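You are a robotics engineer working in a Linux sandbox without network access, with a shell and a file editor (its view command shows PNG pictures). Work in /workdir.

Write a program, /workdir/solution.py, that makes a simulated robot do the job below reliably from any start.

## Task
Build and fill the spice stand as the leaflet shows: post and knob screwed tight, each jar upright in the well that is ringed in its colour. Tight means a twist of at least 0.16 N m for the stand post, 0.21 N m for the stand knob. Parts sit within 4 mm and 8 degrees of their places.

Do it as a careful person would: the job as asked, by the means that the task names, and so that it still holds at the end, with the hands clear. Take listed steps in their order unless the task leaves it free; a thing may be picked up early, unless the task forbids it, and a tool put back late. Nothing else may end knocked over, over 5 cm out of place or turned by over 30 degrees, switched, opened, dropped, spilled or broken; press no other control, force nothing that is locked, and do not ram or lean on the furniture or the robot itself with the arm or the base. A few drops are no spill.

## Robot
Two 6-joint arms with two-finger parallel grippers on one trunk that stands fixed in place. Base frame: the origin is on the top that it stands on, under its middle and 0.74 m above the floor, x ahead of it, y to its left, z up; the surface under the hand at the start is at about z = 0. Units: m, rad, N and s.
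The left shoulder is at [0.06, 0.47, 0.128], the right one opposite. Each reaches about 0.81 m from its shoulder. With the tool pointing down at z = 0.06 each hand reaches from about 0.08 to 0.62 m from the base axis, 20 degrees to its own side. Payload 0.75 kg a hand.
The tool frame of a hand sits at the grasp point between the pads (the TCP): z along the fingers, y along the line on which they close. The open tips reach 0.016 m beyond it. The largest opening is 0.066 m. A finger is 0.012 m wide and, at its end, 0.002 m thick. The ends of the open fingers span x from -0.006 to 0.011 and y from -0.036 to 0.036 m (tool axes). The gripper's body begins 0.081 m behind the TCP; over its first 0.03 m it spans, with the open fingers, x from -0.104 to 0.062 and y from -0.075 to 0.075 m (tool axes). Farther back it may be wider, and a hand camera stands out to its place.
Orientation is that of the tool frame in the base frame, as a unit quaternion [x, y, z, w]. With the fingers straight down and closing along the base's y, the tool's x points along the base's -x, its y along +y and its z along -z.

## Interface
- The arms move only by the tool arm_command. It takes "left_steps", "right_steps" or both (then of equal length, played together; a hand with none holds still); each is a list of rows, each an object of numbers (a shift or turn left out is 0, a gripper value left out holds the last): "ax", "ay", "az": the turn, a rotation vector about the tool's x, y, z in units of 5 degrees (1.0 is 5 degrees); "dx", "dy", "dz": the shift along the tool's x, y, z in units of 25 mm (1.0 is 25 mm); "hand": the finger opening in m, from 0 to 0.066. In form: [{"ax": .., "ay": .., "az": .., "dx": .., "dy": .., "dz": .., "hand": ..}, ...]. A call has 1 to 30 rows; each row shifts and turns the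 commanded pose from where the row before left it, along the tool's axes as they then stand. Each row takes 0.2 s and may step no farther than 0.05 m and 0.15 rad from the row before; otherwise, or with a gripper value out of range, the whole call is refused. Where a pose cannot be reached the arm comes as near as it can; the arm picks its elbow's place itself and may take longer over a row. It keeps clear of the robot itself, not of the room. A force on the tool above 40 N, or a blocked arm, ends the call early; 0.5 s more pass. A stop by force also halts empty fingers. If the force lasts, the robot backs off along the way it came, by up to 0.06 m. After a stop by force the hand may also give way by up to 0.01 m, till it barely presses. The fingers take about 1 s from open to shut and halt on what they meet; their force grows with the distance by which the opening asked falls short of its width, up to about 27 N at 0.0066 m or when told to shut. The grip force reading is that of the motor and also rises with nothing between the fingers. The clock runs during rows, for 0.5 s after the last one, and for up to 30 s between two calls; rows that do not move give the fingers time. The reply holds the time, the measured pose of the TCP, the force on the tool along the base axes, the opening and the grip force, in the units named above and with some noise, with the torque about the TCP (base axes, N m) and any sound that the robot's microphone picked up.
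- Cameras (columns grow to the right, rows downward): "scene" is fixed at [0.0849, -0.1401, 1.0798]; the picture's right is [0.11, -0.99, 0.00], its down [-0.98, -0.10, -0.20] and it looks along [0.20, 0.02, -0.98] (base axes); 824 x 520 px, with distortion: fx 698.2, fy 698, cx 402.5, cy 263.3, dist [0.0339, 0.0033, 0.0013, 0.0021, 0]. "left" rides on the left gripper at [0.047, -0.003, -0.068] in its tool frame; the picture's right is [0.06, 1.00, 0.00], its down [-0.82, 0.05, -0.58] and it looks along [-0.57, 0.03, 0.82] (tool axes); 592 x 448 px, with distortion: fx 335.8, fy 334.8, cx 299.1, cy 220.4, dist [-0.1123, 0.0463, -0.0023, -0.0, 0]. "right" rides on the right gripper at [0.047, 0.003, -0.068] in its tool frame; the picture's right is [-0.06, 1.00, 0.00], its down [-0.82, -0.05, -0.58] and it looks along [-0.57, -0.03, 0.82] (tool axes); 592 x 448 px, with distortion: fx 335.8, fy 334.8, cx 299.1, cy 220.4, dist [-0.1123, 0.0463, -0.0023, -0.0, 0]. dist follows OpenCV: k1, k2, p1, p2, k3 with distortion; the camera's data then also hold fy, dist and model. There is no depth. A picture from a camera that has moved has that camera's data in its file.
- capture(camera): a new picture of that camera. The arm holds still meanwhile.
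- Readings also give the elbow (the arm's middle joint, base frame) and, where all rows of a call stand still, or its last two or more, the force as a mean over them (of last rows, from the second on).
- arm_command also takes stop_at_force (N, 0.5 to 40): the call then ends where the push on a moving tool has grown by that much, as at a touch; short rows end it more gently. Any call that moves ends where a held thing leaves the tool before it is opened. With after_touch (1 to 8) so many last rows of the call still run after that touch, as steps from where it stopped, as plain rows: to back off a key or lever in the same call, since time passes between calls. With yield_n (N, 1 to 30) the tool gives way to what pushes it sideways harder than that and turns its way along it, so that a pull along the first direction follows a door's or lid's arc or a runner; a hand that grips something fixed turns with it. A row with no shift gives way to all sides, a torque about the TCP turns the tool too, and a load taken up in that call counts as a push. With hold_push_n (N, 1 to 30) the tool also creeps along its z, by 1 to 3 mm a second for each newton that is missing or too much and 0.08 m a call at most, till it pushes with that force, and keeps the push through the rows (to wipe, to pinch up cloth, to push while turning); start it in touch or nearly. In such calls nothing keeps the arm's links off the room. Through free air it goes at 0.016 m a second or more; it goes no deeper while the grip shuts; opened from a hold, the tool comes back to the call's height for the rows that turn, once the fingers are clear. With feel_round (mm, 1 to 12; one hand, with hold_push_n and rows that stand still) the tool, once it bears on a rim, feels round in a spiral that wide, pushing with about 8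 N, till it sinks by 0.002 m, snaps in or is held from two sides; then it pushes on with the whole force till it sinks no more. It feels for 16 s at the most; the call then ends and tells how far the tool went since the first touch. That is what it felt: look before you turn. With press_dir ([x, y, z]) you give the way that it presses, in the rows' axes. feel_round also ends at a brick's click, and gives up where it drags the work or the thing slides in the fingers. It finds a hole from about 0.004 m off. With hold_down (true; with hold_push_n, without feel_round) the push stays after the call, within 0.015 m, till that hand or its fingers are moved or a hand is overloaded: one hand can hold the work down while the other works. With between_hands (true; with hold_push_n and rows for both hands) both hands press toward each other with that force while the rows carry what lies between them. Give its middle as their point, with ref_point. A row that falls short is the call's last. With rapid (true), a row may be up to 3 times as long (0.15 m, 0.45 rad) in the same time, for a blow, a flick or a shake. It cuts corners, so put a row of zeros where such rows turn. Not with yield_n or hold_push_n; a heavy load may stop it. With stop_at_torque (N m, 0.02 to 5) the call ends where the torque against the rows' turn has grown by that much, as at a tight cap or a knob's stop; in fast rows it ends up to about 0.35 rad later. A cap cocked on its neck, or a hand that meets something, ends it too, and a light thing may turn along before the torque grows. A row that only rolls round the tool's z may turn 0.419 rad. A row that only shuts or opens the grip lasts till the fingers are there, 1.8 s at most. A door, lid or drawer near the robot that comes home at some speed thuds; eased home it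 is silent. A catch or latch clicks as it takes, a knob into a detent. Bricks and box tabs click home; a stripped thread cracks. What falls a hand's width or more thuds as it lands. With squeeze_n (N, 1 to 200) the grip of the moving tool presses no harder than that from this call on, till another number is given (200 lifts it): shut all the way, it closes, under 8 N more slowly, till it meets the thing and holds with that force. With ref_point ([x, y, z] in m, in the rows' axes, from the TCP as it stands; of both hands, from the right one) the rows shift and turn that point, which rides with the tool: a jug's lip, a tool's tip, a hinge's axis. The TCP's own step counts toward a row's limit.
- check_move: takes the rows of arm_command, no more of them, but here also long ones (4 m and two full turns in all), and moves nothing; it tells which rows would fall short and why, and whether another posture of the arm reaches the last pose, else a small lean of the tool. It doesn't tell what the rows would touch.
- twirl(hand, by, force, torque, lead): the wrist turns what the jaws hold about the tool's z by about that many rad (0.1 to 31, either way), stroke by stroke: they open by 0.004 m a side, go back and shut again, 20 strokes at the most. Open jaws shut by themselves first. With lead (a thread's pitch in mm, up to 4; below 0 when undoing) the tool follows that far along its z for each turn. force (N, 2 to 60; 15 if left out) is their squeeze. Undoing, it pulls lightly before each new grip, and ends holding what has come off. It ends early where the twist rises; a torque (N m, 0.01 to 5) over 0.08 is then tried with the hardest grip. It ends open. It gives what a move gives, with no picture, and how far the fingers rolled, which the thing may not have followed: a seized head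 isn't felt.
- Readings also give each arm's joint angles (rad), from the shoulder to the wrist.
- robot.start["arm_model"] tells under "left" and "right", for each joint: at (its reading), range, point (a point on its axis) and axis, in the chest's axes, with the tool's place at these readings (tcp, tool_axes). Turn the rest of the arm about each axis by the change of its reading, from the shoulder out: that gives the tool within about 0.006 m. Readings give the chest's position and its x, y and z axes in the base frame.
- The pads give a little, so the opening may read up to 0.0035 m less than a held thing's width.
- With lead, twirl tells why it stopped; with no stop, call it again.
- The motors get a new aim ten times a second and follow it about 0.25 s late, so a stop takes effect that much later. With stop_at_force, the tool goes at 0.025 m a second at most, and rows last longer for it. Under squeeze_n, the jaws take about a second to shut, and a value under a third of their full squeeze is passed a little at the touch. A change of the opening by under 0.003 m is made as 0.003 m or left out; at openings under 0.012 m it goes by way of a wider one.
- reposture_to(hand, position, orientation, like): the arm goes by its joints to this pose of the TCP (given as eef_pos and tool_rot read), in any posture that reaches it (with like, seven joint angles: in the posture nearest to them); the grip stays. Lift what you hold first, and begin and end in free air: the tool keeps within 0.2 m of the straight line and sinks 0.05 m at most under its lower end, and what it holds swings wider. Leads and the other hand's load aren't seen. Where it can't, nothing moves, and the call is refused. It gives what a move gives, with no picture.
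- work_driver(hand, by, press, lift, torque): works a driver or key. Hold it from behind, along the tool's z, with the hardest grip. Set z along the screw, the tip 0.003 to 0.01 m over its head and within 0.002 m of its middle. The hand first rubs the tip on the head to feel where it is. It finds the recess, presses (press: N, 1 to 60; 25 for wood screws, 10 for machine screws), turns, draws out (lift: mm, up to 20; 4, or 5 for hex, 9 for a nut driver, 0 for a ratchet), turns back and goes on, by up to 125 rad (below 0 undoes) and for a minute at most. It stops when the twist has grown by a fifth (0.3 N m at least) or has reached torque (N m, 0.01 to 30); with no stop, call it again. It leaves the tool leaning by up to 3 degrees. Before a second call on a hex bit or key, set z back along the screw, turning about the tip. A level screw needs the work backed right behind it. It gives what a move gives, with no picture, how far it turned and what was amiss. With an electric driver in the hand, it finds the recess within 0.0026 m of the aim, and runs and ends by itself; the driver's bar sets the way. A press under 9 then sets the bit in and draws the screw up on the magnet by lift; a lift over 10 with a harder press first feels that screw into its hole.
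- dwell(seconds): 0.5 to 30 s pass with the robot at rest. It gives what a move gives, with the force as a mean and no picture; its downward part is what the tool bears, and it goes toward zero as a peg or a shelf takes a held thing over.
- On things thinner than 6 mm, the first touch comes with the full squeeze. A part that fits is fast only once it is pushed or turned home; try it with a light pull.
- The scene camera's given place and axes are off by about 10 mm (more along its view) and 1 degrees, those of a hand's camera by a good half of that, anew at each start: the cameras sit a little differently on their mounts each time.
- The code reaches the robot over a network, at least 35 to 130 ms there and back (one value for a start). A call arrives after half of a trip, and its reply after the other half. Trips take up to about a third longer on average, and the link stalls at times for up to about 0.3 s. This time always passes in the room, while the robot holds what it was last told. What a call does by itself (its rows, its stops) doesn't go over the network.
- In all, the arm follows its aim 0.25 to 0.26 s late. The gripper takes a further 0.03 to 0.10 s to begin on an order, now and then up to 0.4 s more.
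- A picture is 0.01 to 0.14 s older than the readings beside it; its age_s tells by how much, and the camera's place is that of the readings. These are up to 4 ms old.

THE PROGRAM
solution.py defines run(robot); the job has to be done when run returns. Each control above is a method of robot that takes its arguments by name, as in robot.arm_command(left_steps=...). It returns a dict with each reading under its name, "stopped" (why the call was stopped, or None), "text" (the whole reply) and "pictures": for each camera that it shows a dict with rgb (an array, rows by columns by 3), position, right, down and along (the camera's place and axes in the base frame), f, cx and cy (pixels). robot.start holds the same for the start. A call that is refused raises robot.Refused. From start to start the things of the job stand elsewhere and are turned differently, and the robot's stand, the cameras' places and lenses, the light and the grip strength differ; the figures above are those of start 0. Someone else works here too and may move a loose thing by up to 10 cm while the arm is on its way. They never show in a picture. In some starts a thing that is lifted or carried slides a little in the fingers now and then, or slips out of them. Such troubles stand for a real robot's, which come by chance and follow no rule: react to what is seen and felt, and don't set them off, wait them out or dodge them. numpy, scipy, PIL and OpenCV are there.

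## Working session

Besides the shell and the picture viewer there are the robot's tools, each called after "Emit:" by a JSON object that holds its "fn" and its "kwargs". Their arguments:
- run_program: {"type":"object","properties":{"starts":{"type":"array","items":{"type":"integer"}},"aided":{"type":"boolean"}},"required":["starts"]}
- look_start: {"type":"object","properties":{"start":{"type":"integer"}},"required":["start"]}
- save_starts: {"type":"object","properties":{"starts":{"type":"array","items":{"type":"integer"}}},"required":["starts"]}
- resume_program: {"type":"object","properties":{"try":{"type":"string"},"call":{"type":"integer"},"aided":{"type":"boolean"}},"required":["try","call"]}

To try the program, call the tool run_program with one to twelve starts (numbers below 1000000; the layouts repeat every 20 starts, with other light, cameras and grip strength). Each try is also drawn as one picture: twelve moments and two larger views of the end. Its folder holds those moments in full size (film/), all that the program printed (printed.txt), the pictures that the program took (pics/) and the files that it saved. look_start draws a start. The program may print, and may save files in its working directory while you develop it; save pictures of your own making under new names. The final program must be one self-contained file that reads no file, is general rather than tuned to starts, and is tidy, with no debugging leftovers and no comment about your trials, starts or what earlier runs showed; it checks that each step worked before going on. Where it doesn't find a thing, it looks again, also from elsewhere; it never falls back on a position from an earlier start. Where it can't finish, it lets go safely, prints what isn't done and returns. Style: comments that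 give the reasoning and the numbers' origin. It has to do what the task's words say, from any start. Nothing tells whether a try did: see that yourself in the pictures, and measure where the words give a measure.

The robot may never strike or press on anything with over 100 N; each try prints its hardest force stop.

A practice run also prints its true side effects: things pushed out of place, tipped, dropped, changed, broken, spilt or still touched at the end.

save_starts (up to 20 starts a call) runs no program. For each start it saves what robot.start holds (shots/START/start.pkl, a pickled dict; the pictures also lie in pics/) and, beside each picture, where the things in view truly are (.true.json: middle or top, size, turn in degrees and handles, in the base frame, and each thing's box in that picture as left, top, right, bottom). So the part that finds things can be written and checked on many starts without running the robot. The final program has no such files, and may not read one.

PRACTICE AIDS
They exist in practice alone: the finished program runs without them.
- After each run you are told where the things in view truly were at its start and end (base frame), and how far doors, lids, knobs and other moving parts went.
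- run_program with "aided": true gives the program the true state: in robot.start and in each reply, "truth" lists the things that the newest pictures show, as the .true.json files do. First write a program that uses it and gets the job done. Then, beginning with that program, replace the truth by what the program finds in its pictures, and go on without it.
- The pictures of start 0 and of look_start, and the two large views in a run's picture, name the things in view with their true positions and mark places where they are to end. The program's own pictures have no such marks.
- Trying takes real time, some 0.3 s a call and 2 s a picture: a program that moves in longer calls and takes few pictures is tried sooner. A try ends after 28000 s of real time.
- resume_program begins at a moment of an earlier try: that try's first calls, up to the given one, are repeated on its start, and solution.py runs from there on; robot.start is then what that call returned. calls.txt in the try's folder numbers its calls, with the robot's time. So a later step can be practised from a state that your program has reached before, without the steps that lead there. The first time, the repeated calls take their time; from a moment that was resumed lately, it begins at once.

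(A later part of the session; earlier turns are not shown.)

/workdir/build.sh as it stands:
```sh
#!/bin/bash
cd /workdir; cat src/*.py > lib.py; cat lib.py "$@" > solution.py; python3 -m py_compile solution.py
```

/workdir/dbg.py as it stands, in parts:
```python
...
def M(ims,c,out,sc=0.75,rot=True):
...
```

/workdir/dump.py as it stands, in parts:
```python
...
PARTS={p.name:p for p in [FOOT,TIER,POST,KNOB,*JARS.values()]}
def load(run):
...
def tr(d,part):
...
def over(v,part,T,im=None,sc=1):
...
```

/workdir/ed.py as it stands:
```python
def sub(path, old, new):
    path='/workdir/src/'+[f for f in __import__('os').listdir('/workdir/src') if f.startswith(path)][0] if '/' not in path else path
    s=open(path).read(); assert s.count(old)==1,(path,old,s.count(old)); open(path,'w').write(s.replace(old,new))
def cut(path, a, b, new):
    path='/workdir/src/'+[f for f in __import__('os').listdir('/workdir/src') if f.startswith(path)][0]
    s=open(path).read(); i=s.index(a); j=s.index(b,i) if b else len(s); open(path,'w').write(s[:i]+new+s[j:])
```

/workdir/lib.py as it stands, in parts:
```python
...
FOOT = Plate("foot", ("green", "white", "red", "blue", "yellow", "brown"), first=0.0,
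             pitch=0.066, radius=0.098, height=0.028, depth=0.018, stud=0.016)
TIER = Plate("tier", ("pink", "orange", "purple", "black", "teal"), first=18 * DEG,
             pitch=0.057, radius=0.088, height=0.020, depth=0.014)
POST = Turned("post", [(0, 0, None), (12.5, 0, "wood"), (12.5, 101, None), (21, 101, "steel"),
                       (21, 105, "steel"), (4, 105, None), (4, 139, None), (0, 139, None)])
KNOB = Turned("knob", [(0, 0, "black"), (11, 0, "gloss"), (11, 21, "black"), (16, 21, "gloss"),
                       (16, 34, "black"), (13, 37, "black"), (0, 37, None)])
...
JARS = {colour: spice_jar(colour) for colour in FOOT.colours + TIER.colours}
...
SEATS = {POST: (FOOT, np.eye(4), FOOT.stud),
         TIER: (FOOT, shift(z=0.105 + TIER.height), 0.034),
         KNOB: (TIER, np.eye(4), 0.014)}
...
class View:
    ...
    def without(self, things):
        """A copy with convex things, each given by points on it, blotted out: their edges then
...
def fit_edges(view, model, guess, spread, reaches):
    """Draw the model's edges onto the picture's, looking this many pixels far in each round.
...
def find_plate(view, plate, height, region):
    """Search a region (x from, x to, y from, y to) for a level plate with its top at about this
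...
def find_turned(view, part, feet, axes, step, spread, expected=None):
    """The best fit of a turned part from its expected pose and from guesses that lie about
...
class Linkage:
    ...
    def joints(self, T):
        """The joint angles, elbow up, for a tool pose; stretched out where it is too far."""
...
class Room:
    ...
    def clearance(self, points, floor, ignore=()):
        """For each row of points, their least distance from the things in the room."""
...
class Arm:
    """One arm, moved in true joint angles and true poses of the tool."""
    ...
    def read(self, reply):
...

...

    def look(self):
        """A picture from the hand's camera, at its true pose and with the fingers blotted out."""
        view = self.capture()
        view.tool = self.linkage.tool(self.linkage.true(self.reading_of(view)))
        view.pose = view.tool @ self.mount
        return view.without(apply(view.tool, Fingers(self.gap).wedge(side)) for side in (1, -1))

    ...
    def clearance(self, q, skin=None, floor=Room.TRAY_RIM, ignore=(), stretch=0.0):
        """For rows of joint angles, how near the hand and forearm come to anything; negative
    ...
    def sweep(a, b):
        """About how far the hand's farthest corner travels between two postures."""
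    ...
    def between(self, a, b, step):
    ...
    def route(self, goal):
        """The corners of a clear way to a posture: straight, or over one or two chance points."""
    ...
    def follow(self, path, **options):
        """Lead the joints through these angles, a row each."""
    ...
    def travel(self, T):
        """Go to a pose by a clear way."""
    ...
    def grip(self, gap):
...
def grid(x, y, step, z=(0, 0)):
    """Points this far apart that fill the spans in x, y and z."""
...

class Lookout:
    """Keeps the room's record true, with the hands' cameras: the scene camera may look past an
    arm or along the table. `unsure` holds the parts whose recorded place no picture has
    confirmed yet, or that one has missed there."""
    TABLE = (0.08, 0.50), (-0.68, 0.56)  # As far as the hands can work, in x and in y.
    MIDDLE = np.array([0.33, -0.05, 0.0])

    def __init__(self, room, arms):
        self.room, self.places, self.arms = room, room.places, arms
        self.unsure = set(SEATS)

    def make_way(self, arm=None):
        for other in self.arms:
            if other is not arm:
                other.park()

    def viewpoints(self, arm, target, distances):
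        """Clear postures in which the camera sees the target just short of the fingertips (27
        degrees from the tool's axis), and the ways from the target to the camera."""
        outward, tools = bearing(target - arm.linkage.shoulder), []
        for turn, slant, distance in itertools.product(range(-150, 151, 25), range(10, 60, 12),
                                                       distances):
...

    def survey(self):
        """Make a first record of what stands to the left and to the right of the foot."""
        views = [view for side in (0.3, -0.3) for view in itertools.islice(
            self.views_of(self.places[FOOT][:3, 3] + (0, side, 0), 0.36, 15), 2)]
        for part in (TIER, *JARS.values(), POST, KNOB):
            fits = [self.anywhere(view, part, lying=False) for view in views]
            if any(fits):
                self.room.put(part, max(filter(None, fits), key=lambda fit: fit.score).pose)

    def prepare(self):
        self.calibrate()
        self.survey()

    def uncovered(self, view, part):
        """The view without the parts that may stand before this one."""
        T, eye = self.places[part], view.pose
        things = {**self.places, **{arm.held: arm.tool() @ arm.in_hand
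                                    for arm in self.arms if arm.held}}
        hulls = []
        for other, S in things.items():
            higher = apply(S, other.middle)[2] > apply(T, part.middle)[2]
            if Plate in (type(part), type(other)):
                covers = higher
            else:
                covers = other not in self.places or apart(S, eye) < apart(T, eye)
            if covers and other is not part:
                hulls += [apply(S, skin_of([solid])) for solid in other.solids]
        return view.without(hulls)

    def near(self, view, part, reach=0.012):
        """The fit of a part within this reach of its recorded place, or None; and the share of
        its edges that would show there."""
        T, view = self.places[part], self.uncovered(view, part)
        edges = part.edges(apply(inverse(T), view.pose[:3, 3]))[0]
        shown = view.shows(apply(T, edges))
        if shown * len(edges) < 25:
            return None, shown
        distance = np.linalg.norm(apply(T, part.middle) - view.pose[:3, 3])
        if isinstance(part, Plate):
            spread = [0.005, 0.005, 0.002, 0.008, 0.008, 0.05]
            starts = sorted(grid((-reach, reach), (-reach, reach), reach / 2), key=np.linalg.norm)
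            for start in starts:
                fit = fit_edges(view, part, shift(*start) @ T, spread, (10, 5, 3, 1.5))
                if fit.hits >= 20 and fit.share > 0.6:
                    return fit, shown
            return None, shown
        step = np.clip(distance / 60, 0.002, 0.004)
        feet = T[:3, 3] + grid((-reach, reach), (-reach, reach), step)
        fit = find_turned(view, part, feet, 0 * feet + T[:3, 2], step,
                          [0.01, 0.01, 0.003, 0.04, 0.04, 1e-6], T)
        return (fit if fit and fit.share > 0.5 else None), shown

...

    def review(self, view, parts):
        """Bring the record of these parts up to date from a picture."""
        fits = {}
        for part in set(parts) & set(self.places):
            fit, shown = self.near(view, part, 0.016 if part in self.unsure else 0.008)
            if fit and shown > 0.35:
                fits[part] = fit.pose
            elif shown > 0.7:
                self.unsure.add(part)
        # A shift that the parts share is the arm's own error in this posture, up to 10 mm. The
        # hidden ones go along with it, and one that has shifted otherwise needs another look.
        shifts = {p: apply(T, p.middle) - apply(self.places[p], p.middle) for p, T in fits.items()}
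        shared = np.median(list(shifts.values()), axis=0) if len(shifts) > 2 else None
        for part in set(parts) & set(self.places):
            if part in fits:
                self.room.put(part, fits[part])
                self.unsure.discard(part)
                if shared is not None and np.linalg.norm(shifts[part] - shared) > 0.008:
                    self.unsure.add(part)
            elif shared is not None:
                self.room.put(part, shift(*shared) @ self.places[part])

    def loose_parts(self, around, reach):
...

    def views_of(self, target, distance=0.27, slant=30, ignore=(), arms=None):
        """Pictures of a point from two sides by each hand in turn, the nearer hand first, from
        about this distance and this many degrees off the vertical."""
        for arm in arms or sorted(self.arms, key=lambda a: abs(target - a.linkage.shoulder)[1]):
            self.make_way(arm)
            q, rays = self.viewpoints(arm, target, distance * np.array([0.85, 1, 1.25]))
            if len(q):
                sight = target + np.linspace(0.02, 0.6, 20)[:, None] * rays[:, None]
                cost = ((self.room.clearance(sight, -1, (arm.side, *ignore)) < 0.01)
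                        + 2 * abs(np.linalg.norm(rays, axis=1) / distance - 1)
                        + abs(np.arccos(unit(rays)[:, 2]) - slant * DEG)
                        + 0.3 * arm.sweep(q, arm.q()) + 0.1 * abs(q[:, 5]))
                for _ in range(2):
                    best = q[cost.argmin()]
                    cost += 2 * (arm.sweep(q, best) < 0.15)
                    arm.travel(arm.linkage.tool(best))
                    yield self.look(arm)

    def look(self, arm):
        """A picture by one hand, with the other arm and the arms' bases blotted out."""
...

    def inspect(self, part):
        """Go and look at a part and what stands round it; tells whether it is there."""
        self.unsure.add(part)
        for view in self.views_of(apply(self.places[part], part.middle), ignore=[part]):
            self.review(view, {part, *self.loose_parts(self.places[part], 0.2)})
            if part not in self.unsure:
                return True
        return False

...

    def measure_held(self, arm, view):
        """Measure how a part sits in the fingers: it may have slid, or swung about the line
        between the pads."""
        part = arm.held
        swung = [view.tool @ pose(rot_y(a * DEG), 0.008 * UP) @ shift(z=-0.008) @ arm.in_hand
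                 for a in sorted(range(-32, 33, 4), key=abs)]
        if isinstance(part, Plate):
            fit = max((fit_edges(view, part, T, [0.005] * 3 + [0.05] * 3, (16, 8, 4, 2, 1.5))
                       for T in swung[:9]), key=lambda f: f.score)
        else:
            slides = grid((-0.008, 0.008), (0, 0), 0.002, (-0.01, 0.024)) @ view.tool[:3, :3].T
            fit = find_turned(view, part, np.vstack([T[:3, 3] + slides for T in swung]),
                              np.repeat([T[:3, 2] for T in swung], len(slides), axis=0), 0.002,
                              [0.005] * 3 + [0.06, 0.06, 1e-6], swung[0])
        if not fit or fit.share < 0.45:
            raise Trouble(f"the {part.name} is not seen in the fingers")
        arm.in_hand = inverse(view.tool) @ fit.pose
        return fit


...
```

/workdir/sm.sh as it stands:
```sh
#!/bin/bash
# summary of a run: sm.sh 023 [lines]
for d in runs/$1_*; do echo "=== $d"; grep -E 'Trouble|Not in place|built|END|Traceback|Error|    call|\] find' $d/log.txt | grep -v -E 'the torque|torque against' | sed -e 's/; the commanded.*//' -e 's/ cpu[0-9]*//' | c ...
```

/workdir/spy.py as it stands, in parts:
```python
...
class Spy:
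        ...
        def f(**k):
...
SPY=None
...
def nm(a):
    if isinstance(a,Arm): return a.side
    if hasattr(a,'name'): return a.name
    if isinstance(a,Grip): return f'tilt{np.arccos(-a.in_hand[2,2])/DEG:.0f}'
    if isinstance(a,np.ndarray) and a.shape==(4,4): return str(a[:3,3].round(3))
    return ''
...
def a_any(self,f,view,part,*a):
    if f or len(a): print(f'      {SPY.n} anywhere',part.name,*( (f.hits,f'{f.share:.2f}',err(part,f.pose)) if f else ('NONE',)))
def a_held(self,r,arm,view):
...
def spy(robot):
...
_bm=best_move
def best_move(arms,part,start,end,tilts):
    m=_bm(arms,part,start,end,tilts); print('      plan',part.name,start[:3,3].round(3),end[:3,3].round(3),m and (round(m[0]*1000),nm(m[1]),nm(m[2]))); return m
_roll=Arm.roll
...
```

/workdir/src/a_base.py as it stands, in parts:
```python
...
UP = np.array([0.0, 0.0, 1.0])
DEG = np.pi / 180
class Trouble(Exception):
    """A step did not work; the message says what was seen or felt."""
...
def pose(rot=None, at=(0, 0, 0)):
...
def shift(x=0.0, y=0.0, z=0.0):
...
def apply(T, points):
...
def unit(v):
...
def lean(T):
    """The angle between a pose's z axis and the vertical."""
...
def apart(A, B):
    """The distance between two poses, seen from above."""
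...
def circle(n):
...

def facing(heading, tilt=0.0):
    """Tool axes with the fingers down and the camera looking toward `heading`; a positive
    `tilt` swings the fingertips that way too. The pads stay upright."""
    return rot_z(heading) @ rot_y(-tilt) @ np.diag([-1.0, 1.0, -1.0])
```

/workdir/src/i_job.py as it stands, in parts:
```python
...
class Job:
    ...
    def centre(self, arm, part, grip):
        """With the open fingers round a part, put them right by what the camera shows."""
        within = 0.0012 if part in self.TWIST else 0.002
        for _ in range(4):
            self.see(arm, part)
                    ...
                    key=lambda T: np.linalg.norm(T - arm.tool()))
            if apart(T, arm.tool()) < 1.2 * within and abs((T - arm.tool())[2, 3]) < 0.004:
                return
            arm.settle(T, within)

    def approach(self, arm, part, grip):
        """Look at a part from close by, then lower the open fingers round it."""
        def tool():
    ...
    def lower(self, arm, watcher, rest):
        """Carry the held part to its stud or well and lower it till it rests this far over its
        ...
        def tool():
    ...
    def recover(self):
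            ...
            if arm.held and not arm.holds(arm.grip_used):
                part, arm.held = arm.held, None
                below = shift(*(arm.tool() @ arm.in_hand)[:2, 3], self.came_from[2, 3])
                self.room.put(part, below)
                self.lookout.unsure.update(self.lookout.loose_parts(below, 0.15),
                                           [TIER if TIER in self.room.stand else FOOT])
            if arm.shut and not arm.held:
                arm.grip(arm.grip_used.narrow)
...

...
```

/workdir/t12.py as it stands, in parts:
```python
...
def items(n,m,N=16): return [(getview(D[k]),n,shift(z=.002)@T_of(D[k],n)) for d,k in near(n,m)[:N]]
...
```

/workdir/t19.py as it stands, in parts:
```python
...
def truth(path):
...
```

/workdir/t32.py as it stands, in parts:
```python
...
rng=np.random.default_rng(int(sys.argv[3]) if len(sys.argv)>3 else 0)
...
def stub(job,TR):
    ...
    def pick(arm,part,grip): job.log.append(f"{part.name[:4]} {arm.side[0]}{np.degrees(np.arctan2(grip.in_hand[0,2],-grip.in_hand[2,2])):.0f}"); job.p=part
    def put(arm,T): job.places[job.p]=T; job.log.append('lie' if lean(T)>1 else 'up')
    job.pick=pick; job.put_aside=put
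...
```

```bash
cd /workdir && cat > e2.py <<'EOF'
from ed import *
cut('g_','    """Keeps the room','    def make_way','''    """Keeps the room's record true, with the hands' cameras: the scene camera may look past an
    arm or along the table. `unsure` holds the parts whose recorded place no picture has
    confirmed yet, or that one has missed there; `lost` holds those that have to be searched
    for, with the point to begin at."""
    TABLE = (0.08, 0.50), (-0.68, 0.56)  # As far as the hands can work, in x and in y.
    MIDDLE = np.array([0.33, -0.05, 0.0])

    def __init__(self, room, arms):
        self.room, self.places, self.arms = room, room.places, arms
        self.unsure, self.lost = set(), {}
        self.chance = np.random.default_rng(0)

''')
cut('g_','    def survey(','    def prepare','''    def survey(self):
        """Make a first record of what stands to the left and to the right of the foot."""
        targets = self.places[FOOT][:3, 3] + [(0, 0.3, 0), (0, -0.3, 0)]
        views = [view for target in targets
                 for view in itertools.islice(self.views_of(target, 0.36, 15, each=3), 3)]
        for part in (TIER, *JARS.values(), POST, KNOB):
            fits = [self.anywhere(view, part) for view in views]
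            if any(fits):
                self.room.put(part, max(filter(None, fits), key=lambda fit: fit.score).pose)
                self.unsure.add(part)
            else:
                self.lose(part, targets[0 if part in JARS.values() else 1])

''')
sub('g_','''        hulls = []
        for other, S in things.items():
            higher = apply(S, other.middle)[2] > apply(T, part.middle)[2]
            if Plate in (type(part), type(other)):
                covers = higher
            else:
                covers = other not in self.places or apart(S, eye) < apart(T, eye)
''','''        hulls = []
        for other, S in things.items():
            if Plate in (type(part), type(other)):
                covers = apply(S, other.middle)[2] > apply(T, part.middle)[2]
            else:
                covers = (other not in self.places or apart(S, eye) < apart(T, eye)
                          and apply(S, other.skin)[:, 2].max() > apply(T, part.skin)[:, 2].min())
''')
cut('g_','        distance = np.linalg.norm(apply(T, part.middle) - view.pose[:3, 3])\n        if isinstance(part, Plate):','    def review','''        # Only a part that has fallen is likely to have tipped or to lie higher or lower.
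        fallen = 3 if lean(T) else 1
        if isinstance(part, Plate):
            spread = [0.005, 0.005, 0.002 * fallen, 0.008 * fallen, 0.008 * fallen, 0.05]
            starts = sorted(grid((-reach, reach), (-reach, reach), reach / 2), key=np.linalg.norm)
            fits = (fit_edges(view, part, shift(*start) @ T, spread, (10, 5, 3, 1.5))
                    for start in starts)
            return next((fit for fit in fits if fit.hits >= 20 and fit.share > 0.6), None), shown
        distance = np.linalg.norm(apply(T, part.middle) - view.pose[:3, 3])
        step = np.clip(distance / 60, 0.002, 0.004)
        middles = apply(T, part.height / 2 * UP) + grid((-reach, reach), (-reach, reach), step)
        # The two ends of a lying jar are easily mixed up from afar.
        axes = [T[:3, 2], -T[:3, 2]] if lean(T) > 45 * DEG else [T[:3, 2]]
        fit = find_turned(view, part, *every_way(part, middles, axes), step,
                          [0.01, 0.01, 0.003 * fallen, 0.04 * fallen, 0.04 * fallen, 1e-6], T)
        # Wood grain and shadows meet up to 60 % of an outline, the part itself mostly over 70 %.
        return (fit if fit and fit.share > 0.6 else None), shown

    def surface(self, step):
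        """Points on the table, and on the plates where these cover it."""
        spots = grid(*self.TABLE, step) + 0.003 * UP
        for T, plate in ((self.places[p], p) for p in (FOOT, TIER) if p in self.places):
            spots[np.linalg.norm(spots[:, :2] - T[:2, 3], axis=1) < plate.radius, 2] = T[2, 3]
        return spots

    def anywhere(self, view, part, last=None, wrong=()):
        """Search a picture for a part that stands on the table. One that was lost at the point
        `last` may also have fallen, but is not at the points known to be wrong."""
        if isinstance(part, Plate):
            heights = [self.places[part][2, 3]] if part in self.room.stand & set(self.places) else (
                part.height + np.array([0.002] if last is None else [0.002, 0.045, 0.09]))
            fit = max((find_plate(view, part, z, np.ravel(self.TABLE)) for z in heights),
                      key=lambda f: f.hits)
            return fit if fit.hits > 80 and fit.share > (0.7 if last is None else 0.4) else None
        # Other parts and the dark insides of the wells could be taken for it.
        wells = np.vstack([apply(T, list(p.wells.values())) for p, T in self.places.items()
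                           if isinstance(p, Plate)])
        rest = view.without([well + 0.021 * circle(12) for well in wells] + [
            apply(T, p.skin) for p, T in self.places.items() if isinstance(p, Turned)
            and (p not in self.room.stand or SEATS[p][0] is self.room.top())])
        spots = self.surface(0.004)
        searches = [(rest, spots[spots[:, 2] < 0.01] + part.height / 2 * UP, [UP], 0.004, 0.02)]
        if last is not None:
            raised = np.vstack([spots[spots[:, 2] > 0.01], wells - 0.016 * UP])
            heap = np.vstack([grid((-0.12, 0.12), (-0.12, 0.12), 0.008) + (*last[:2], z)
                              for z in np.arange(0.03, 0.2, 0.03)])
            searches += [(rest, raised + part.height / 2 * UP, [UP], 0.004, 0.02),
                         (rest, self.surface(0.007) + part.radius * UP, circle(24), 0.007, 0.15),
                         (view, heap, sphere(120), 0.008, 0.2)]
        fits = []
        for picture, middles, axes, step, loose in searches:
            for point in wrong:
                middles = middles[np.linalg.norm(middles - point, axis=1) > 0.02]
            fit = find_turned(picture, part, *every_way(part, middles, axes), step,
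                              [0.01, 0.01, loose / 15, loose, loose, 1e-6])
            if fit and fit.share > 0.6 and fit.hits > 45:
                fits.append(fit)
                if fit.share > 0.72 and fit.hits > 80:
                    break
        return max(fits, key=lambda f: f.score, default=None)

''')
sub('g_','''            if fit and shown > 0.35:
''','''            if fit and shown > (0.15 if isinstance(part, Plate) else 0.35):
''')
cut('g_','    def views_of(','    def look(','''    def views_of(self, target, distance=0.27, slant=30, ignore=(), arms=None, each=2):
        """Pictures of a point from several sides by each hand in turn, the nearer hand first,
        from about this distance and this many degrees off the vertical."""
        for arm in arms or sorted(self.arms, key=lambda a: abs(target - a.linkage.shoulder)[1]):
            self.make_way(arm)
            q, rays = self.viewpoints(arm, target, distance * np.array([0.85, 1, 1.25]))
            if len(q):
                sight = target + np.linspace(0.02, 0.6, 20)[:, None] * rays[:, None]
                cost = ((self.room.clearance(sight, -1, (arm.side, *ignore)) < 0.01)
                        + 2 * abs(np.linalg.norm(rays, axis=1) / distance - 1)
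                        + abs(np.arccos(unit(rays)[:, 2]) - slant * DEG)
                        + 0.3 * arm.sweep(q, arm.q()) + 0.1 * abs(q[:, 5]))
                for _ in range(each):
                    best, sides = cost.argmin(), unit(rays[:, :2])
                    cost += 1.5 * (sides @ sides[best] > np.cos(40 * DEG))
                    arm.travel(arm.linkage.tool(q[best]))
                    yield self.look(arm)

''')
cut('g_','    def inspect(','    def measure_held','''    def inspect(self, part, times=1):
        """Go and look at a part and what stands round it; tells whether this many pictures show
        it there."""
        for view in self.views_of(apply(self.places[part], part.middle), ignore=[part]):
            self.unsure.add(part)
            self.review(view, {part, *self.loose_parts(self.places[part], 0.2)})
            times -= part not in self.unsure
            if not times:
                return True
        return False

    def search_views(self, last):
        """The table bit by bit, beginning where a part was last known. The slant is left to
        chance, so that a second search looks behind other things than the first."""
        spots = sorted(grid((0.2, 0.44), (-0.6, 0.48), 0.24), key=lambda p: np.linalg.norm(p - last))
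        yield from self.views_of(last * (1, 1, 0), 0.33, self.chance.uniform(10, 25))
        for target in spots:
            yield from itertools.islice(self.views_of(target, 0.36, self.chance.uniform(10, 35)), 2)

    def lose(self, part, last):
        self.lost[part] = last
        self.unsure.discard(part)
        if part not in self.room.stand:
            self.places.pop(part, None)

    def find(self, part):
        """Search for a lost part. A find counts when two more pictures bear it out."""
        last, wrong = self.lost[part], []
        for view in self.search_views(last):
            for _ in range(2):
                fit = self.anywhere(view, part, last, wrong)
                if not fit:
                    break
                self.room.put(part, fit.pose)
                if self.inspect(part, 2):
                    del self.lost[part]
                    return
                self.lose(part, last)
                wrong.append(apply(fit.pose, part.skin).mean(axis=0))
        raise Trouble(f"the {part.name} is not to be found")

    def make_sure(self):
        """Look at all doubtful parts, then search for the lost ones."""
        while self.unsure or self.lost:
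            part = min(self.unsure or self.lost, key=lambda p: p.name)
            if part in self.lost:
                self.unsure.discard(part)
                self.lose(part, self.lost[part])
                self.find(part)
            elif not self.inspect(part):
                self.lose(part, apply(self.places[part], part.middle))

''')
sub('g_','''class Lookout:''','''def every_way(part, middles, axes):
    """The feet and axes of a turned part that has any of these middles and any of these axes."""
    axes = np.repeat(axes, len(middles), axis=0)
    return np.resize(middles, axes.shape) - part.height / 2 * axes, axes


class Lookout:''')
sub('a_','''def facing(''','''def sphere(n):
    """Directions spread evenly all round, on a spiral of golden angles."""
    z, a = np.linspace(-1, 1, n), 137.5 * DEG * np.arange(n)
    return np.c_[np.sqrt(1 - z * z) * np.cos(a), np.sqrt(1 - z * z) * np.sin(a), z]


def facing(''')
sub('e_','''    def put(''','''    def top(self):
        return TIER if TIER in self.stand else FOOT

    def put(''')
cut('i_','''                part, arm.held = arm.held, None
''','            if arm.shut and','''                part, arm.held = arm.held, None
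                T = arm.tool() @ arm.in_hand
                self.lookout.lose(part, apply(T, part.middle))
                self.lookout.unsure.update(self.lookout.loose_parts(T, 0.15), [self.room.top()])
''')
sub('i_','''            if apart(T, arm.tool()) < 1.2 * within and abs((T - arm.tool())[2, 3]) < 0.004:
                return
''','''            if apart(T, arm.tool()) < 1.2 * within and abs((T - arm.tool())[2, 3]) < 0.004:
                return
            if arm.sweep(arm.linkage.joints(T), arm.q()) > 0.05:
                raise Trouble(f"the {part.name} doesn't lie between the fingers as expected")
''')
EOF
python3 e2.py && ./build.sh spy.py && grep -n "unsure" src/i_job.py
```

```text
38:        self.lookout.unsure.add(part)
40:        if self.lookout.unsure:
41:            raise Trouble("not where expected: " + names(self.lookout.unsure))
93:        self.lookout.unsure.add(part)
110:            self.lookout.unsure.add(plate)
185:        self.lookout.unsure.discard(part)
232:        self.lookout.unsure.add(FOOT)
330:            self.lookout.unsure.add(part)
354:                self.lookout.unsure.update(self.lookout.loose_parts(T, 0.15), [self.room.top()])
```

```bash
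cd /workdir && cat > e3.py <<'EOF'
from ed import *
sub('g_','''            heights = [self.places[part][2, 3]] if part in self.room.stand & set(self.places) else (
                part.height + np.array([0.002] if last is None else [0.002, 0.045, 0.09]))
            fit = max((find_plate(view, part, z, np.ravel(self.TABLE)) for z in heights),
                      key=lambda f: f.hits)
''','''            fit = max((find_plate(view, part, part.height + z, np.ravel(self.TABLE))
                       for z in ([0.002] if last is None else np.arange(0.002, 0.14, 0.044))),
                      key=lambda f: f.hits)
''')
sub('g_','''                self.unsure.discard(part)
                self.lose(part, self.lost[part])
                self.find(part)
''','''                self.find(part)
''')
sub('g_','''        last, wrong = self.lost[part], []
''','''        last, wrong = self.lost[part], []
        self.lose(part, last)
''')
sub('g_','apply(fit.pose, part.skin).mean(axis=0)','apply(fit.pose, part.height / 2 * UP)')
sub('/workdir/spy.py','''def best_move(arms,part,start,end,tilts):
    m=_bm(arms,part,start,end,tilts); print('      plan',part.name,start[:3,3].round(3),end[:3,3].round(3),m and (round(m[0]*1000),nm(m[1]),nm(m[2]))); return m''','''def best_move(part,ways,end):
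    m=_bm(part,ways,end)
    if m.arm or end[2,3]>0.03 or abs(end[2,3]-0.01)<1e-4: print('      plan',part.name,len(ways),end[:3,3].round(3),round(lean(end)/DEG),m.arm and (round(m[0]*1000),nm(m[1]),nm(m[2])))
    return m''')
sub('/workdir/spy.py',"f'tilt{np.arccos(-a.in_hand[2,2])/DEG:.0f}'","f'tilt{-np.arctan2(a.in_hand[0,2],-a.in_hand[2,2])/DEG:.0f}'")
sub('/workdir/spy.py',"if f or len(a): print","if f or len(a)>1: print")
EOF
python3 e3.py; cat > x9.py <<'EOF'

# deliberate drops on the first carry of a part
import random
DROPPED=set(); CHANCE=lambda part: 0.4 if part in JARS.values() else 0.0
_travel=Arm.travel
def travel(self,T):
    if self.held and self.held not in DROPPED:
        DROPPED.add(self.held); rng=random.Random(int(SPY.t*1000))
        if rng.random()<CHANCE(self.held):
            corners=[self.aim]+self.route(self.linkage.joints(T))
            path=np.vstack([self.between(a,b,0.035) for a,b in zip(corners,corners[1:])])
            k=1+int(rng.random()*0.85*len(path)); self.trim=np.zeros(3)
            self.follow(path[:k])
            self.read(self.robot.arm_command(**{self.side+'_steps':[{'hand':0.066},{}]})); self.grip(0.0)
            print('DROP',self.held.name,(self.tool()@self.in_hand)[:3,3].round(3))
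            raise Trouble('dropped on purpose')
    return _travel(self,T)
Arm.travel=travel
_ms=Lookout.make_sure
def make_sure(self):
    busy=bool(self.lost); _ms(self)
    if busy: print('FALLEN',[(k.split()[0],t['centre'],t['tilt']) for k,t in SPY.truth.items() if t['tilt']>4])
Lookout.make_sure=make_sure
EOF
./build.sh spy.py x9.py; sed -i "s/'Trouble|Not in place/'Trouble|DROP|FALLEN|Not in place/" sm.sh; python3 t32.py jar 3
```

```text
17 10 teal jar [0.43  0.172 0.003] r 0.300 dir -104 ok ['teal l-80', 'lie', 'teal l50', 'up', 'teal r-20'] 11
10 9 pink jar [0.178 0.227 0.003] r 0.372 dir -51 ok ['pink l-70', 'up', 'pink r-20'] 2
1 12 black jar [0.28  0.056 0.003] r 0.176 dir 4 ok ['blac l60', 'up', 'blac r-20'] 2
[(('free', 'ok'), 3)]
```

Emit:
{"fn": "run_program", "kwargs": {"starts": [106,113,115,119], "aided": true}}

```text
start 106: the program ran to its end; ended at 1034 s after 536 calls; force stops 0; side effects: none; picture: runs/024_start106/film.png
truly, at the start (base frame, m): spice stand foot middle [0.332, -0.112, 0.022], turned -86.0 degrees; spice tier middle [0.333, -0.438, 0.014], turned -65.0 degrees; green oregano jar middle [0.311, 0.156, 0.042], turned 1.0 degrees; white sea salt jar middle [0.228, 0.219, 0.042], turned 8.0 degrees; red paprika jar middle [0.394, 0.093, 0.042], turned 15.0 degrees; blue thyme jar middle [0.294, 0.299, 0.042], turned 22.0 degrees; yellow mustard jar middle [0.377, 0.236, 0.042], turned 1.0 degrees; brown cumin jar middle [0.244, 0.076, 0.042], turned 8.0 degrees; orange cayenne jar middle [0.22, 0.291, 0.042], turned 15.0 degrees; purple sage jar middle [0.319, 0.085, 0.042], turned 22.0 degrees; black allspice jar middle [0.236, 0.147, 0.042], turned 1.0 degrees; teal parsley jar middle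 [0.369, 0.308, 0.042], turned 8.0 degrees; pink ginger jar middle [0.303, 0.228, 0.042], turned 15.0 degrees; stand post middle [0.389, -0.298, 0.074], turned -90.0 degrees; stand knob middle [0.279, -0.298, 0.023], turned -90.0 degrees; spice leaflet middle [0.609, -0.126, 0.133], turned -90.0 degrees
truly, at the end (base frame, m): spice stand foot middle [0.332, -0.112, 0.022], turned -86.0 degrees; spice tier middle [0.333, -0.438, 0.014], turned -65.0 degrees; green oregano jar middle [0.336, -0.178, 0.048], turned -99.0 degrees; white sea salt jar middle [0.392, -0.141, 0.048], turned 21.0 degrees; red paprika jar middle [0.387, -0.077, 0.048], turned -60.0 degrees; blue thyme jar middle [0.327, -0.046, 0.048], turned -39.0 degrees; yellow mustard jar middle [0.272, -0.083, 0.048], turned -15.0 degrees; brown cumin jar middle [0.087, -0.096, 0.02], turned -137.0 degrees; orange cayenne jar middle [0.22, 0.291, 0.042], turned 15.0 degrees; purple sage jar middle [0.319, 0.085, 0.042], turned 22.0 degrees; black allspice jar middle [0.236, 0.147, 0.042], turned 1.0 degrees; teal parsley jar middle [0.369, 0.308, 0.042], turned 8.0 degrees; pink ginger jar middle [0.303, 0.228, 0.042], turned 15.0 degrees; stand post middle [0.332, -0.112, 0.098], turned -60.0 degrees; stand knob middle [0.279, -0.298, 0.023], turned -90.0 degrees; cream parts tray middle [0.333, -0.398, 0.01], turned -90.0 degrees

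start 113: the program ran to its end; ended at 1852 s after 1136 calls; force stops 0; side effects: none; picture: runs/024_start113/film.png
truly, at the start (base frame, m): spice stand foot middle [0.346, -0.062, 0.022], turned -88.0 degrees; spice tier middle [0.346, -0.396, 0.014], turned -64.0 degrees; green oregano jar middle [0.32, 0.218, 0.042], turned -8.0 degrees; white sea salt jar middle [0.247, 0.293, 0.042], turned -1.0 degrees; red paprika jar middle [0.393, 0.144, 0.042], turned 6.0 degrees; blue thyme jar middle [0.325, 0.362, 0.042], turned 13.0 degrees; yellow mustard jar middle [0.397, 0.288, 0.042], turned -8.0 degrees; brown cumin jar middle [0.243, 0.149, 0.042], turned -1.0 degrees; orange cayenne jar middle [0.25, 0.365, 0.042], turned 6.0 degrees; purple sage jar middle [0.318, 0.146, 0.042], turned 13.0 degrees; black allspice jar middle [0.245, 0.221, 0.042], turned -8.0 degrees; teal parsley jar middle [0.4, 0.36, 0.042], turned -1.0 degrees; pink ginger jar middle [0.322, 0.29, 0.042], turned 6.0 degrees; stand post middle [0.399, -0.255, 0.074], turned -89.0 degrees; stand knob middle [0.289, -0.256, 0.023], turned -89.0 degrees; pale blue jar tray middle [0.321, 0.254, 0.006], turned -92.0 degrees
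truly, at the end (base frame, m): spice stand foot middle [0.341, -0.068, 0.022], turned -86.0 degrees; spice tier middle [0.34, -0.068, 0.143], turned -89.0 degrees; green oregano jar middle [0.346, -0.134, 0.048], turned -51.0 degrees; blue thyme jar middle [0.336, -0.003, 0.048], turned -87.0 degrees; yellow mustard jar middle [0.281, -0.04, 0.048], turned -92.0 degrees; brown cumin jar middle [0.287, -0.106, 0.048], turned -44.0 degrees; orange cayenne jar middle [0.398, -0.068, 0.176], turned 15.0 degrees; purple sage jar middle [0.356, -0.015, 0.176], turned -32.0 degrees; black allspice jar middle [0.292, -0.036, 0.176], turned 137.0 degrees; teal parsley jar middle [0.295, -0.104, 0.176], turned -60.0 degrees; pink ginger jar middle [0.359, -0.123, 0.176], turned -44.0 degrees; stand knob middle [0.341, -0.068, 0.172], turned -95.0 degrees; cream parts tray middle [0.346, -0.356, 0.01], turned -89.0 degrees; pale blue jar tray middle [0.321, 0.254, 0.006], turned -92.0 degrees

start 115: the program ran to its end; ended at 1221 s after 695 calls; force stops 0; side effects: none; picture: runs/024_start115/film.png
truly, at the start (base frame, m): spice stand foot middle [0.332, -0.112, 0.022], turned -86.0 degrees; spice tier middle [0.341, -0.437, 0.014], turned -62.0 degrees; green oregano jar middle [0.324, 0.173, 0.042], turned 0.0 degrees; white sea salt jar middle [0.242, 0.237, 0.042], turned 7.0 degrees; red paprika jar middle [0.405, 0.108, 0.042], turned 14.0 degrees; blue thyme jar middle [0.31, 0.316, 0.042], turned 21.0 degrees; yellow mustard jar middle [0.392, 0.252, 0.042], turned 0.0 degrees; brown cumin jar middle [0.256, 0.094, 0.042], turned 7.0 degrees; orange cayenne jar middle [0.235, 0.309, 0.042], turned 14.0 degrees; purple sage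 jar middle [0.331, 0.101, 0.042], turned 21.0 degrees; black allspice jar middle [0.249, 0.166, 0.042], turned 0.0 degrees; teal parsley jar middle [0.385, 0.323, 0.042], turned 7.0 degrees; pink ginger jar middle [0.317, 0.244, 0.042], turned 14.0 degrees; stand post middle [0.389, -0.294, 0.074], turned -87.0 degrees; spice leaflet middle [0.6, -0.066, 0.133], turned -89.0 degrees; pale blue jar tray middle [0.32, 0.209, 0.006], turned -84.0 degrees
truly, at the end (base frame, m): spice stand foot middle [0.332, -0.112, 0.022], turned -86.0 degrees; spice tier middle [0.341, -0.437, 0.014], turned -62.0 degrees; green oregano jar middle [0.28, 0.002, 0.02], turned 94.0 degrees; white sea salt jar middle [0.392, -0.142, 0.048], turned 12.0 degrees; red paprika jar middle [0.387, -0.076, 0.048], turned -58.0 degrees; blue thyme jar middle [0.328, -0.047, 0.048], turned -9.0 degrees; yellow mustard jar middle [0.274, -0.083, 0.048], turned -63.0 degrees; brown cumin jar middle [0.277, -0.147, 0.048], turned -42.0 degrees; orange cayenne jar middle [0.235, 0.309, 0.042], turned 14.0 degrees; purple sage jar middle [0.331, 0.101, 0.042], turned 21.0 degrees; black allspice jar middle [0.249, 0.166, 0.042], turned 0.0 degrees; teal parsley jar middle [0.385, 0.323, 0.042], turned 7.0 degrees; pink ginger jar middle [0.317, 0.244, 0.042], turned 14.0 degrees; stand post middle [0.332, -0.112, 0.098], turned -74.0 degrees; stand knob middle [0.279, -0.3, 0.023], turned -87.0 degrees; cream parts tray middle [0.339, -0.397, 0.01], turned -87.0 degrees

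start 119: the program ran to its end; ended at 1026 s after 625 calls; force stops 0; side effects: none; picture: runs/024_start119/film.png
truly, at the start (base frame, m): spice stand foot middle [0.332, -0.012, 0.022], turned -86.0 degrees; spice tier middle [0.348, -0.34, 0.014], turned -61.0 degrees; green oregano jar middle [0.33, 0.262, 0.042], turned 1.0 degrees; white sea salt jar middle [0.247, 0.325, 0.042], turned 8.0 degrees; red paprika jar middle [0.413, 0.199, 0.042], turned 15.0 degrees; blue thyme jar middle [0.314, 0.405, 0.042], turned 22.0 degrees; yellow mustard jar middle [0.396, 0.342, 0.042], turned 1.0 degrees; brown cumin jar middle [0.264, 0.182, 0.042], turned 8.0 degrees; orange cayenne jar middle [0.239, 0.396, 0.042], turned 15.0 degrees; purple sage jar middle [0.339, 0.191, 0.042], turned 22.0 degrees; black allspice jar middle [0.256, 0.253, 0.042], turned 1.0 degrees; teal parsley jar middle [0.388, 0.414, 0.042], turned 8.0 degrees; pink ginger jar middle [0.322, 0.334, 0.042], turned 15.0 degrees; stand post middle [0.392, -0.197, 0.074], turned -86.0 degrees; stand knob middle [0.282, -0.205, 0.023], turned -86.0 degrees; cream parts tray middle [0.345, -0.301, 0.01], turned -86.0 degrees
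truly, at the end (base frame, m): spice stand foot middle [0.326, -0.016, 0.022], turned -86.0 degrees; spice tier middle [0.348, -0.34, 0.014], turned -61.0 degrees; green oregano jar middle [0.331, -0.081, 0.048], turned -70.0 degrees; white sea salt jar middle [0.386, -0.046, 0.048], turned -6.0 degrees; red paprika jar middle [0.38, 0.02, 0.048], turned -142.0 degrees; blue thyme jar middle [0.402, 0.372, 0.024], turned -75.0 degrees; yellow mustard jar middle [0.268, 0.013, 0.048], turned -53.0 degrees; brown cumin jar middle [0.273, -0.052, 0.048], turned 53.0 degrees; orange cayenne jar middle [0.239, 0.397, 0.042], turned 15.0 degrees; purple sage jar middle [0.339, 0.191, 0.042], turned 22.0 degrees; black allspice jar middle [0.256, 0.253, 0.042], turned 1.0 degrees; teal parsley jar middle [0.388, 0.414, 0.042], turned 8.0 degrees; pink ginger jar middle [0.322, 0.334, 0.042], turned 15.0 degrees; stand post middle [0.326, -0.016, 0.098], turned -70.0 degrees; stand knob middle [0.282, -0.205, 0.023], turned -86.0 degrees; pale blue jar tray middle [0.326, 0.298, 0.006], turned -83.0 degrees
```

```bash
cd /workdir; ./sm.sh 024 22
```

```text
=== runs/024_start106
 1 call 184 arm_command t313 ['heard: thud']
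 1 DROP green jar [0.288 0.123 0.112]
 1 Trouble: dropped on purpose
 1 [193 t329] find green jar
 1 FALLEN []
 1 DROP brown jar [ 0.248 -0.031 0.093]
 1 Trouble: dropped on purpose
 1 [268 t454] find brown jar
 1 Trouble: the right hand has no room where it is to go
 1 [292 t526] find brown jar
 1 FALLEN [('brown', [0.087, -0.096, 0.02], 90)]
 2 Trouble: not where expected: brown jar
 1 Trouble: there is no way to bring the brown jar to its place
 2 Trouble: not where expected: brown jar
 5 Trouble: there is no way to bring the brown jar to its place
 1 Not in place: black jar, brown jar, knob, orange jar, pink jar, purple jar, teal jar, tier
 1 END 536 1033.5 158 97.433480231
=== runs/024_start113
 1 Trouble: not where expected: purple jar
 1 DROP yellow jar [0.368 0.084 0.138]
 1 Trouble: dropped on purpose
 1 [371 t614] find yellow jar
 1 FALLEN [('yellow', [0.473, 0.066, 0.02], 90)]
 1 Trouble: the right hand has no room for the yellow jar
 1 DROP red jar [0.398 0.117 0.054]
 1 Trouble: dropped on purpose
 1 [440 t767] find red jar
 1 FALLEN [('red', [0.388, 0.164, 0.024], 90), ('yellow', [0.224, 0.037, 0.02], 90)]
 1 call 506 arm_command t879 ['heard: thud']
 1 DROP blue jar [0.341 0.354 0.088]
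 1 Trouble: dropped on purpose
 1 [518 t899] find blue jar
 1 FALLEN [('yellow', [0.224, 0.037, 0.02], 90)]
 1 call 870 arm_command t1432 ['heard: thud']
 1 DROP orange jar [0.32 0.349 0.105]
 1 Trouble: dropped on purpose
 1 [879 t1449] find orange jar
 1 FALLEN []
 2 Trouble: the orange jar doesn't go down into its place
 1 DROP black jar [0.283 0.012 0.18 ]
=== runs/024_start115
 1 DROP green jar [0.295 0.082 0.122]
 1 Trouble: dropped on purpose
 1 [232 t364] find green jar
 1 FALLEN [('green', [0.28, 0.002, 0.02], 90)]
 3 Trouble: there is no way to bring the green jar to its place
 1 DROP brown jar [ 0.271 -0.065 0.087]
 1 Trouble: dropped on purpose
 1 [272 t436] find brown jar
 1 FALLEN [('green', [0.28, 0.002, 0.02], 90), ('brown', [0.155, -0.172, 0.02], 90)]
 1 Trouble: the left hand has no room for the brown jar
 1 Trouble: the right hand has no room for the brown jar
 1 Trouble: the brown jar doesn't lie between the fingers as expected
 1 call 387 arm_command t668 ['heard: thud']
 1 DROP yellow jar [0.389 0.175 0.11 ]
 1 Trouble: dropped on purpose
 1 [401 t692] find yellow jar
 1 FALLEN [('green', [0.28, 0.002, 0.02], 90), ('yellow', [0.334, 0.191, 0.024], 90), ('brown', [0.155, -0.172, 0.02], 90)]
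 1 Trouble: not where expected: brown jar
 4 Trouble: there is no way to bring the green jar to its place
 1 Trouble: the right hand has no room for the brown jar
 1 Trouble: the left hand has no room for the brown jar
 1 Trouble: the right hand has no room for the brown jar
=== runs/024_start119
 1 call 324 arm_command t549 ['heard: thud']
 1 DROP yellow jar [0.392 0.299 0.097]
 1 Trouble: dropped on purpose
 1 [336 t571] find yellow jar
 1 FALLEN []
 1 DROP red jar [0.411 0.141 0.059]
 1 Trouble: dropped on purpose
 1 [391 t652] find red jar
 1 FALLEN [('red', [0.422, 0.085, 0.02], 90)]
 1 Trouble: the right arm found no clear way
 1 call 455 arm_command t778 ["stopped in row 3 (left hand): the force on the tool changed by as much as was asked
 1 call 467 arm_command t792 ["stopped in row 3 (left hand): the force on the tool changed by as much as was asked
 1 call 482 arm_command t809 ["stopped in row 3 (left hand): the force on the tool changed by as much as was asked
 1 Trouble: the red jar doesn't go down into its place
 1 DROP blue jar [0.35 0.355 0.131]
 1 Trouble: dropped on purpose
 1 [533 t886] find blue jar
 1 FALLEN [('blue', [0.402, 0.372, 0.024], 90)]
 11 Trouble: there is no way to bring the blue jar to its place
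 1 Not in place: black jar, blue jar, knob, orange jar, pink jar, purple jar, teal jar, tier
 1 END 625 1026.1 175 84.91085929
```

```bash
cd /workdir && cat > t33.py <<'EOF'
from dump import *
ims=[]
for run,name,n0 in (('024_start106','brown jar',300),('024_start115','green jar',245),('024_start119','blue jar',545),('024_start115','brown jar',290)):
    D=load(run); n=[k for k in sorted(D) if k>=n0 and name in D[k]['places']][0]; d=D[n]; v=view(d); T=d['places'][name]
    print(run,n,apply(T,0.038*UP),T[:3,2],tr(d,PARTS[name])['centre'])
    ims.append(over(v,PARTS[name],T))
M(ims,2,'v.png',1.0)
EOF
python3 t33.py; sed -n '/DROP brown/,$p' runs/024_start115/log.txt | grep -v -E 'near (?!brown)' | grep -E 'brown|Trouble|\] (pick|put|relay|lower|recover|free)' | cut -c1-130 | head -70
```

```text
024_start106 302 [ 0.2681 -0.1461  0.041 ] [ 0.2042 -0.3398 -0.9181] [0.087, -0.096, 0.02]
024_start115 247 [0.2787 0.0038 0.0193] [-0.9943 -0.0999 -0.0375] [0.28, 0.002, 0.02]
024_start119 546 [0.3927 0.3759 0.0263] [ 0.9633  0.2685 -0.0062] [0.402, 0.372, 0.024]
024_start115 290 [ 0.1524 -0.1722  0.0214] [ 0.1597  0.9871 -0.0129] [0.155, -0.172, 0.02]
DROP brown jar [ 0.271 -0.065  0.087]
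Trouble: dropped on purpose
[263 t421 cpu43] recover
[266 t425 cpu43] install brown jar
[272 t436 cpu44] find brown jar
      275 anywhere brown jar 92 0.88 err [-5  3  1] tilt 90.3/90
[275 t446 cpu46] inspect brown jar 
      277 near brown jar shown 1.00 115 0.88 err [-3 -3  4] tilt 91.4/90
      279 near brown jar shown 1.00 105 0.81 err [-3  0  1] tilt 90.7/90
FALLEN [('green', [0.28, 0.002, 0.02], 90), ('brown', [0.155, -0.172, 0.02], 90)]
      plan brown jar 0 [ 0.274 -0.147  0.01 ] 0 None
[279 t455 cpu46] relay brown jar  
      plan brown jar 34 [0.24  0.08  0.002] 0 (3, 'left', 'tilt-40')
      plan brown jar 9 [ 0.274 -0.147  0.01 ] 0 (17, 'right', 'tilt20')
      plan brown jar 34 [0.42  0.    0.002] 0 (3, 'left', 'tilt-40')
      plan brown jar 8 [ 0.274 -0.147  0.01 ] 0 (18, 'right', 'tilt20')
      plan brown jar 34 [0.16  0.12  0.002] 0 (3, 'left', 'tilt-40')
      plan brown jar 8 [ 0.274 -0.147  0.01 ] 0 (13, 'right', 'tilt40')
      plan brown jar 34 [0.45  0.01  0.002] 0 (3, 'left', 'tilt-40')
      plan brown jar 7 [ 0.274 -0.147  0.01 ] 0 (16, 'right', 'tilt30')
      plan brown jar 34 [ 0.45  -0.02   0.002] 0 (3, 'left', 'tilt-40')
      plan brown jar 7 [ 0.274 -0.147  0.01 ] 0 (18, 'right', 'tilt20')
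      plan brown jar 34 [ 0.21  -0.2    0.002] 0 (3, 'left', 'tilt-40')
      plan brown jar 6 [ 0.274 -0.147  0.01 ] 0 (19, 'right', 'tilt10')
[287 t481 cpu47] pick left brown jar tilt-40
      290 near brown jar shown 1.00 74 0.65 err [-8  2  0] tilt 90.6/90
Trouble: the left hand has no room for the brown jar
[290 t488 cpu48] recover
[292 t491 cpu48] install brown jar
      plan brown jar 0 [ 0.274 -0.147  0.01 ] 0 None
[292 t491 cpu48] relay brown jar  
      plan brown jar 28 [0.16  0.1   0.002] 0 (-3, 'right', 'tilt70')
      plan brown jar 8 [ 0.274 -0.147  0.01 ] 0 (13, 'right', 'tilt40')
      plan brown jar 28 [0.24  0.08  0.002] 0 (-9, 'right', 'tilt-40')
      plan brown jar 9 [ 0.274 -0.147  0.01 ] 0 (17, 'right', 'tilt20')
      plan brown jar 28 [0.39  0.02  0.002] 0 (-3, 'right', 'tilt70')
      plan brown jar 9 [ 0.274 -0.147  0.01 ] 0 (18, 'right', 'tilt20')
      plan brown jar 28 [0.42  0.    0.002] 0 (-3, 'right', 'tilt70')
      plan brown jar 8 [ 0.274 -0.147  0.01 ] 0 (18, 'right', 'tilt20')
      plan brown jar 28 [0.16  0.13  0.002] 0 (-3, 'right', 'tilt70')
      plan brown jar 7 [ 0.274 -0.147  0.01 ] 0 (12, 'right', 'tilt40')
      plan brown jar 28 [ 0.45  -0.01   0.002] 0 (-3, 'right', 'tilt70')
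      plan brown jar 7 [ 0.274 -0.147  0.01 ] 0 (18, 'right', 'tilt20')
[297 t505 cpu49] pick right brown jar tilt70
      302 near brown jar shown 1.00 108 0.89 err [-5  0  1] tilt 91.0/90
Trouble: the right hand has no room for the brown jar
[302 t516 cpu50] recover
[305 t519 cpu50] install brown jar
      plan brown jar 0 [ 0.274 -0.147  0.01 ] 0 None
[305 t519 cpu50] relay brown jar  
      plan brown jar 28 [0.24  0.08  0.002] 0 (3, 'left', 'tilt-40')
      plan brown jar 9 [ 0.274 -0.147  0.01 ] 0 (17, 'right', 'tilt20')
      plan brown jar 28 [0.16  0.11  0.002] 0 (3, 'left', 'tilt-40')
      plan brown jar 8 [ 0.274 -0.147  0.01 ] 0 (13, 'right', 'tilt40')
      plan brown jar 28 [0.42  0.    0.002] 0 (3, 'left', 'tilt-40')
      plan brown jar 8 [ 0.274 -0.147  0.01 ] 0 (18, 'right', 'tilt20')
      plan brown jar 28 [ 0.45  -0.01   0.002] 0 (3, 'left', 'tilt-40')
      plan brown jar 7 [ 0.274 -0.147  0.01 ] 0 (18, 'right', 'tilt20')
      plan brown jar 28 [ 0.21  -0.2    0.002] 0 (3, 'left', 'tilt-40')
      plan brown jar 6 [ 0.274 -0.147  0.01 ] 0 (19, 'right', 'tilt10')
      plan brown jar 28 [ 0.34  -0.28   0.002] 0 (-1, 'right', 'tilt70')
      plan brown jar 5 [ 0.274 -0.147  0.01 ] 0 (19, 'right', 'tilt10')
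[312 t542 cpu51] pick left brown jar tilt-40
      315 near brown jar shown 1.00 107 0.62 err [-7  4  1] tilt 90.6/90
      318 near brown jar shown 0.99 62 0.65 err [-7  4  0] tilt 89.6/90
      322 near brown jar shown 1.00 30 0.94 err [-3 17 -1] tilt 89.3/90
Trouble: the brown jar doesn't lie between the fingers as expected
[322 t558 cpu51] recover
[325 t562 cpu51] relay white jar  
[331 t582 cpu53] pick left white jar tilt10grep: warning: ? at start of expression
```

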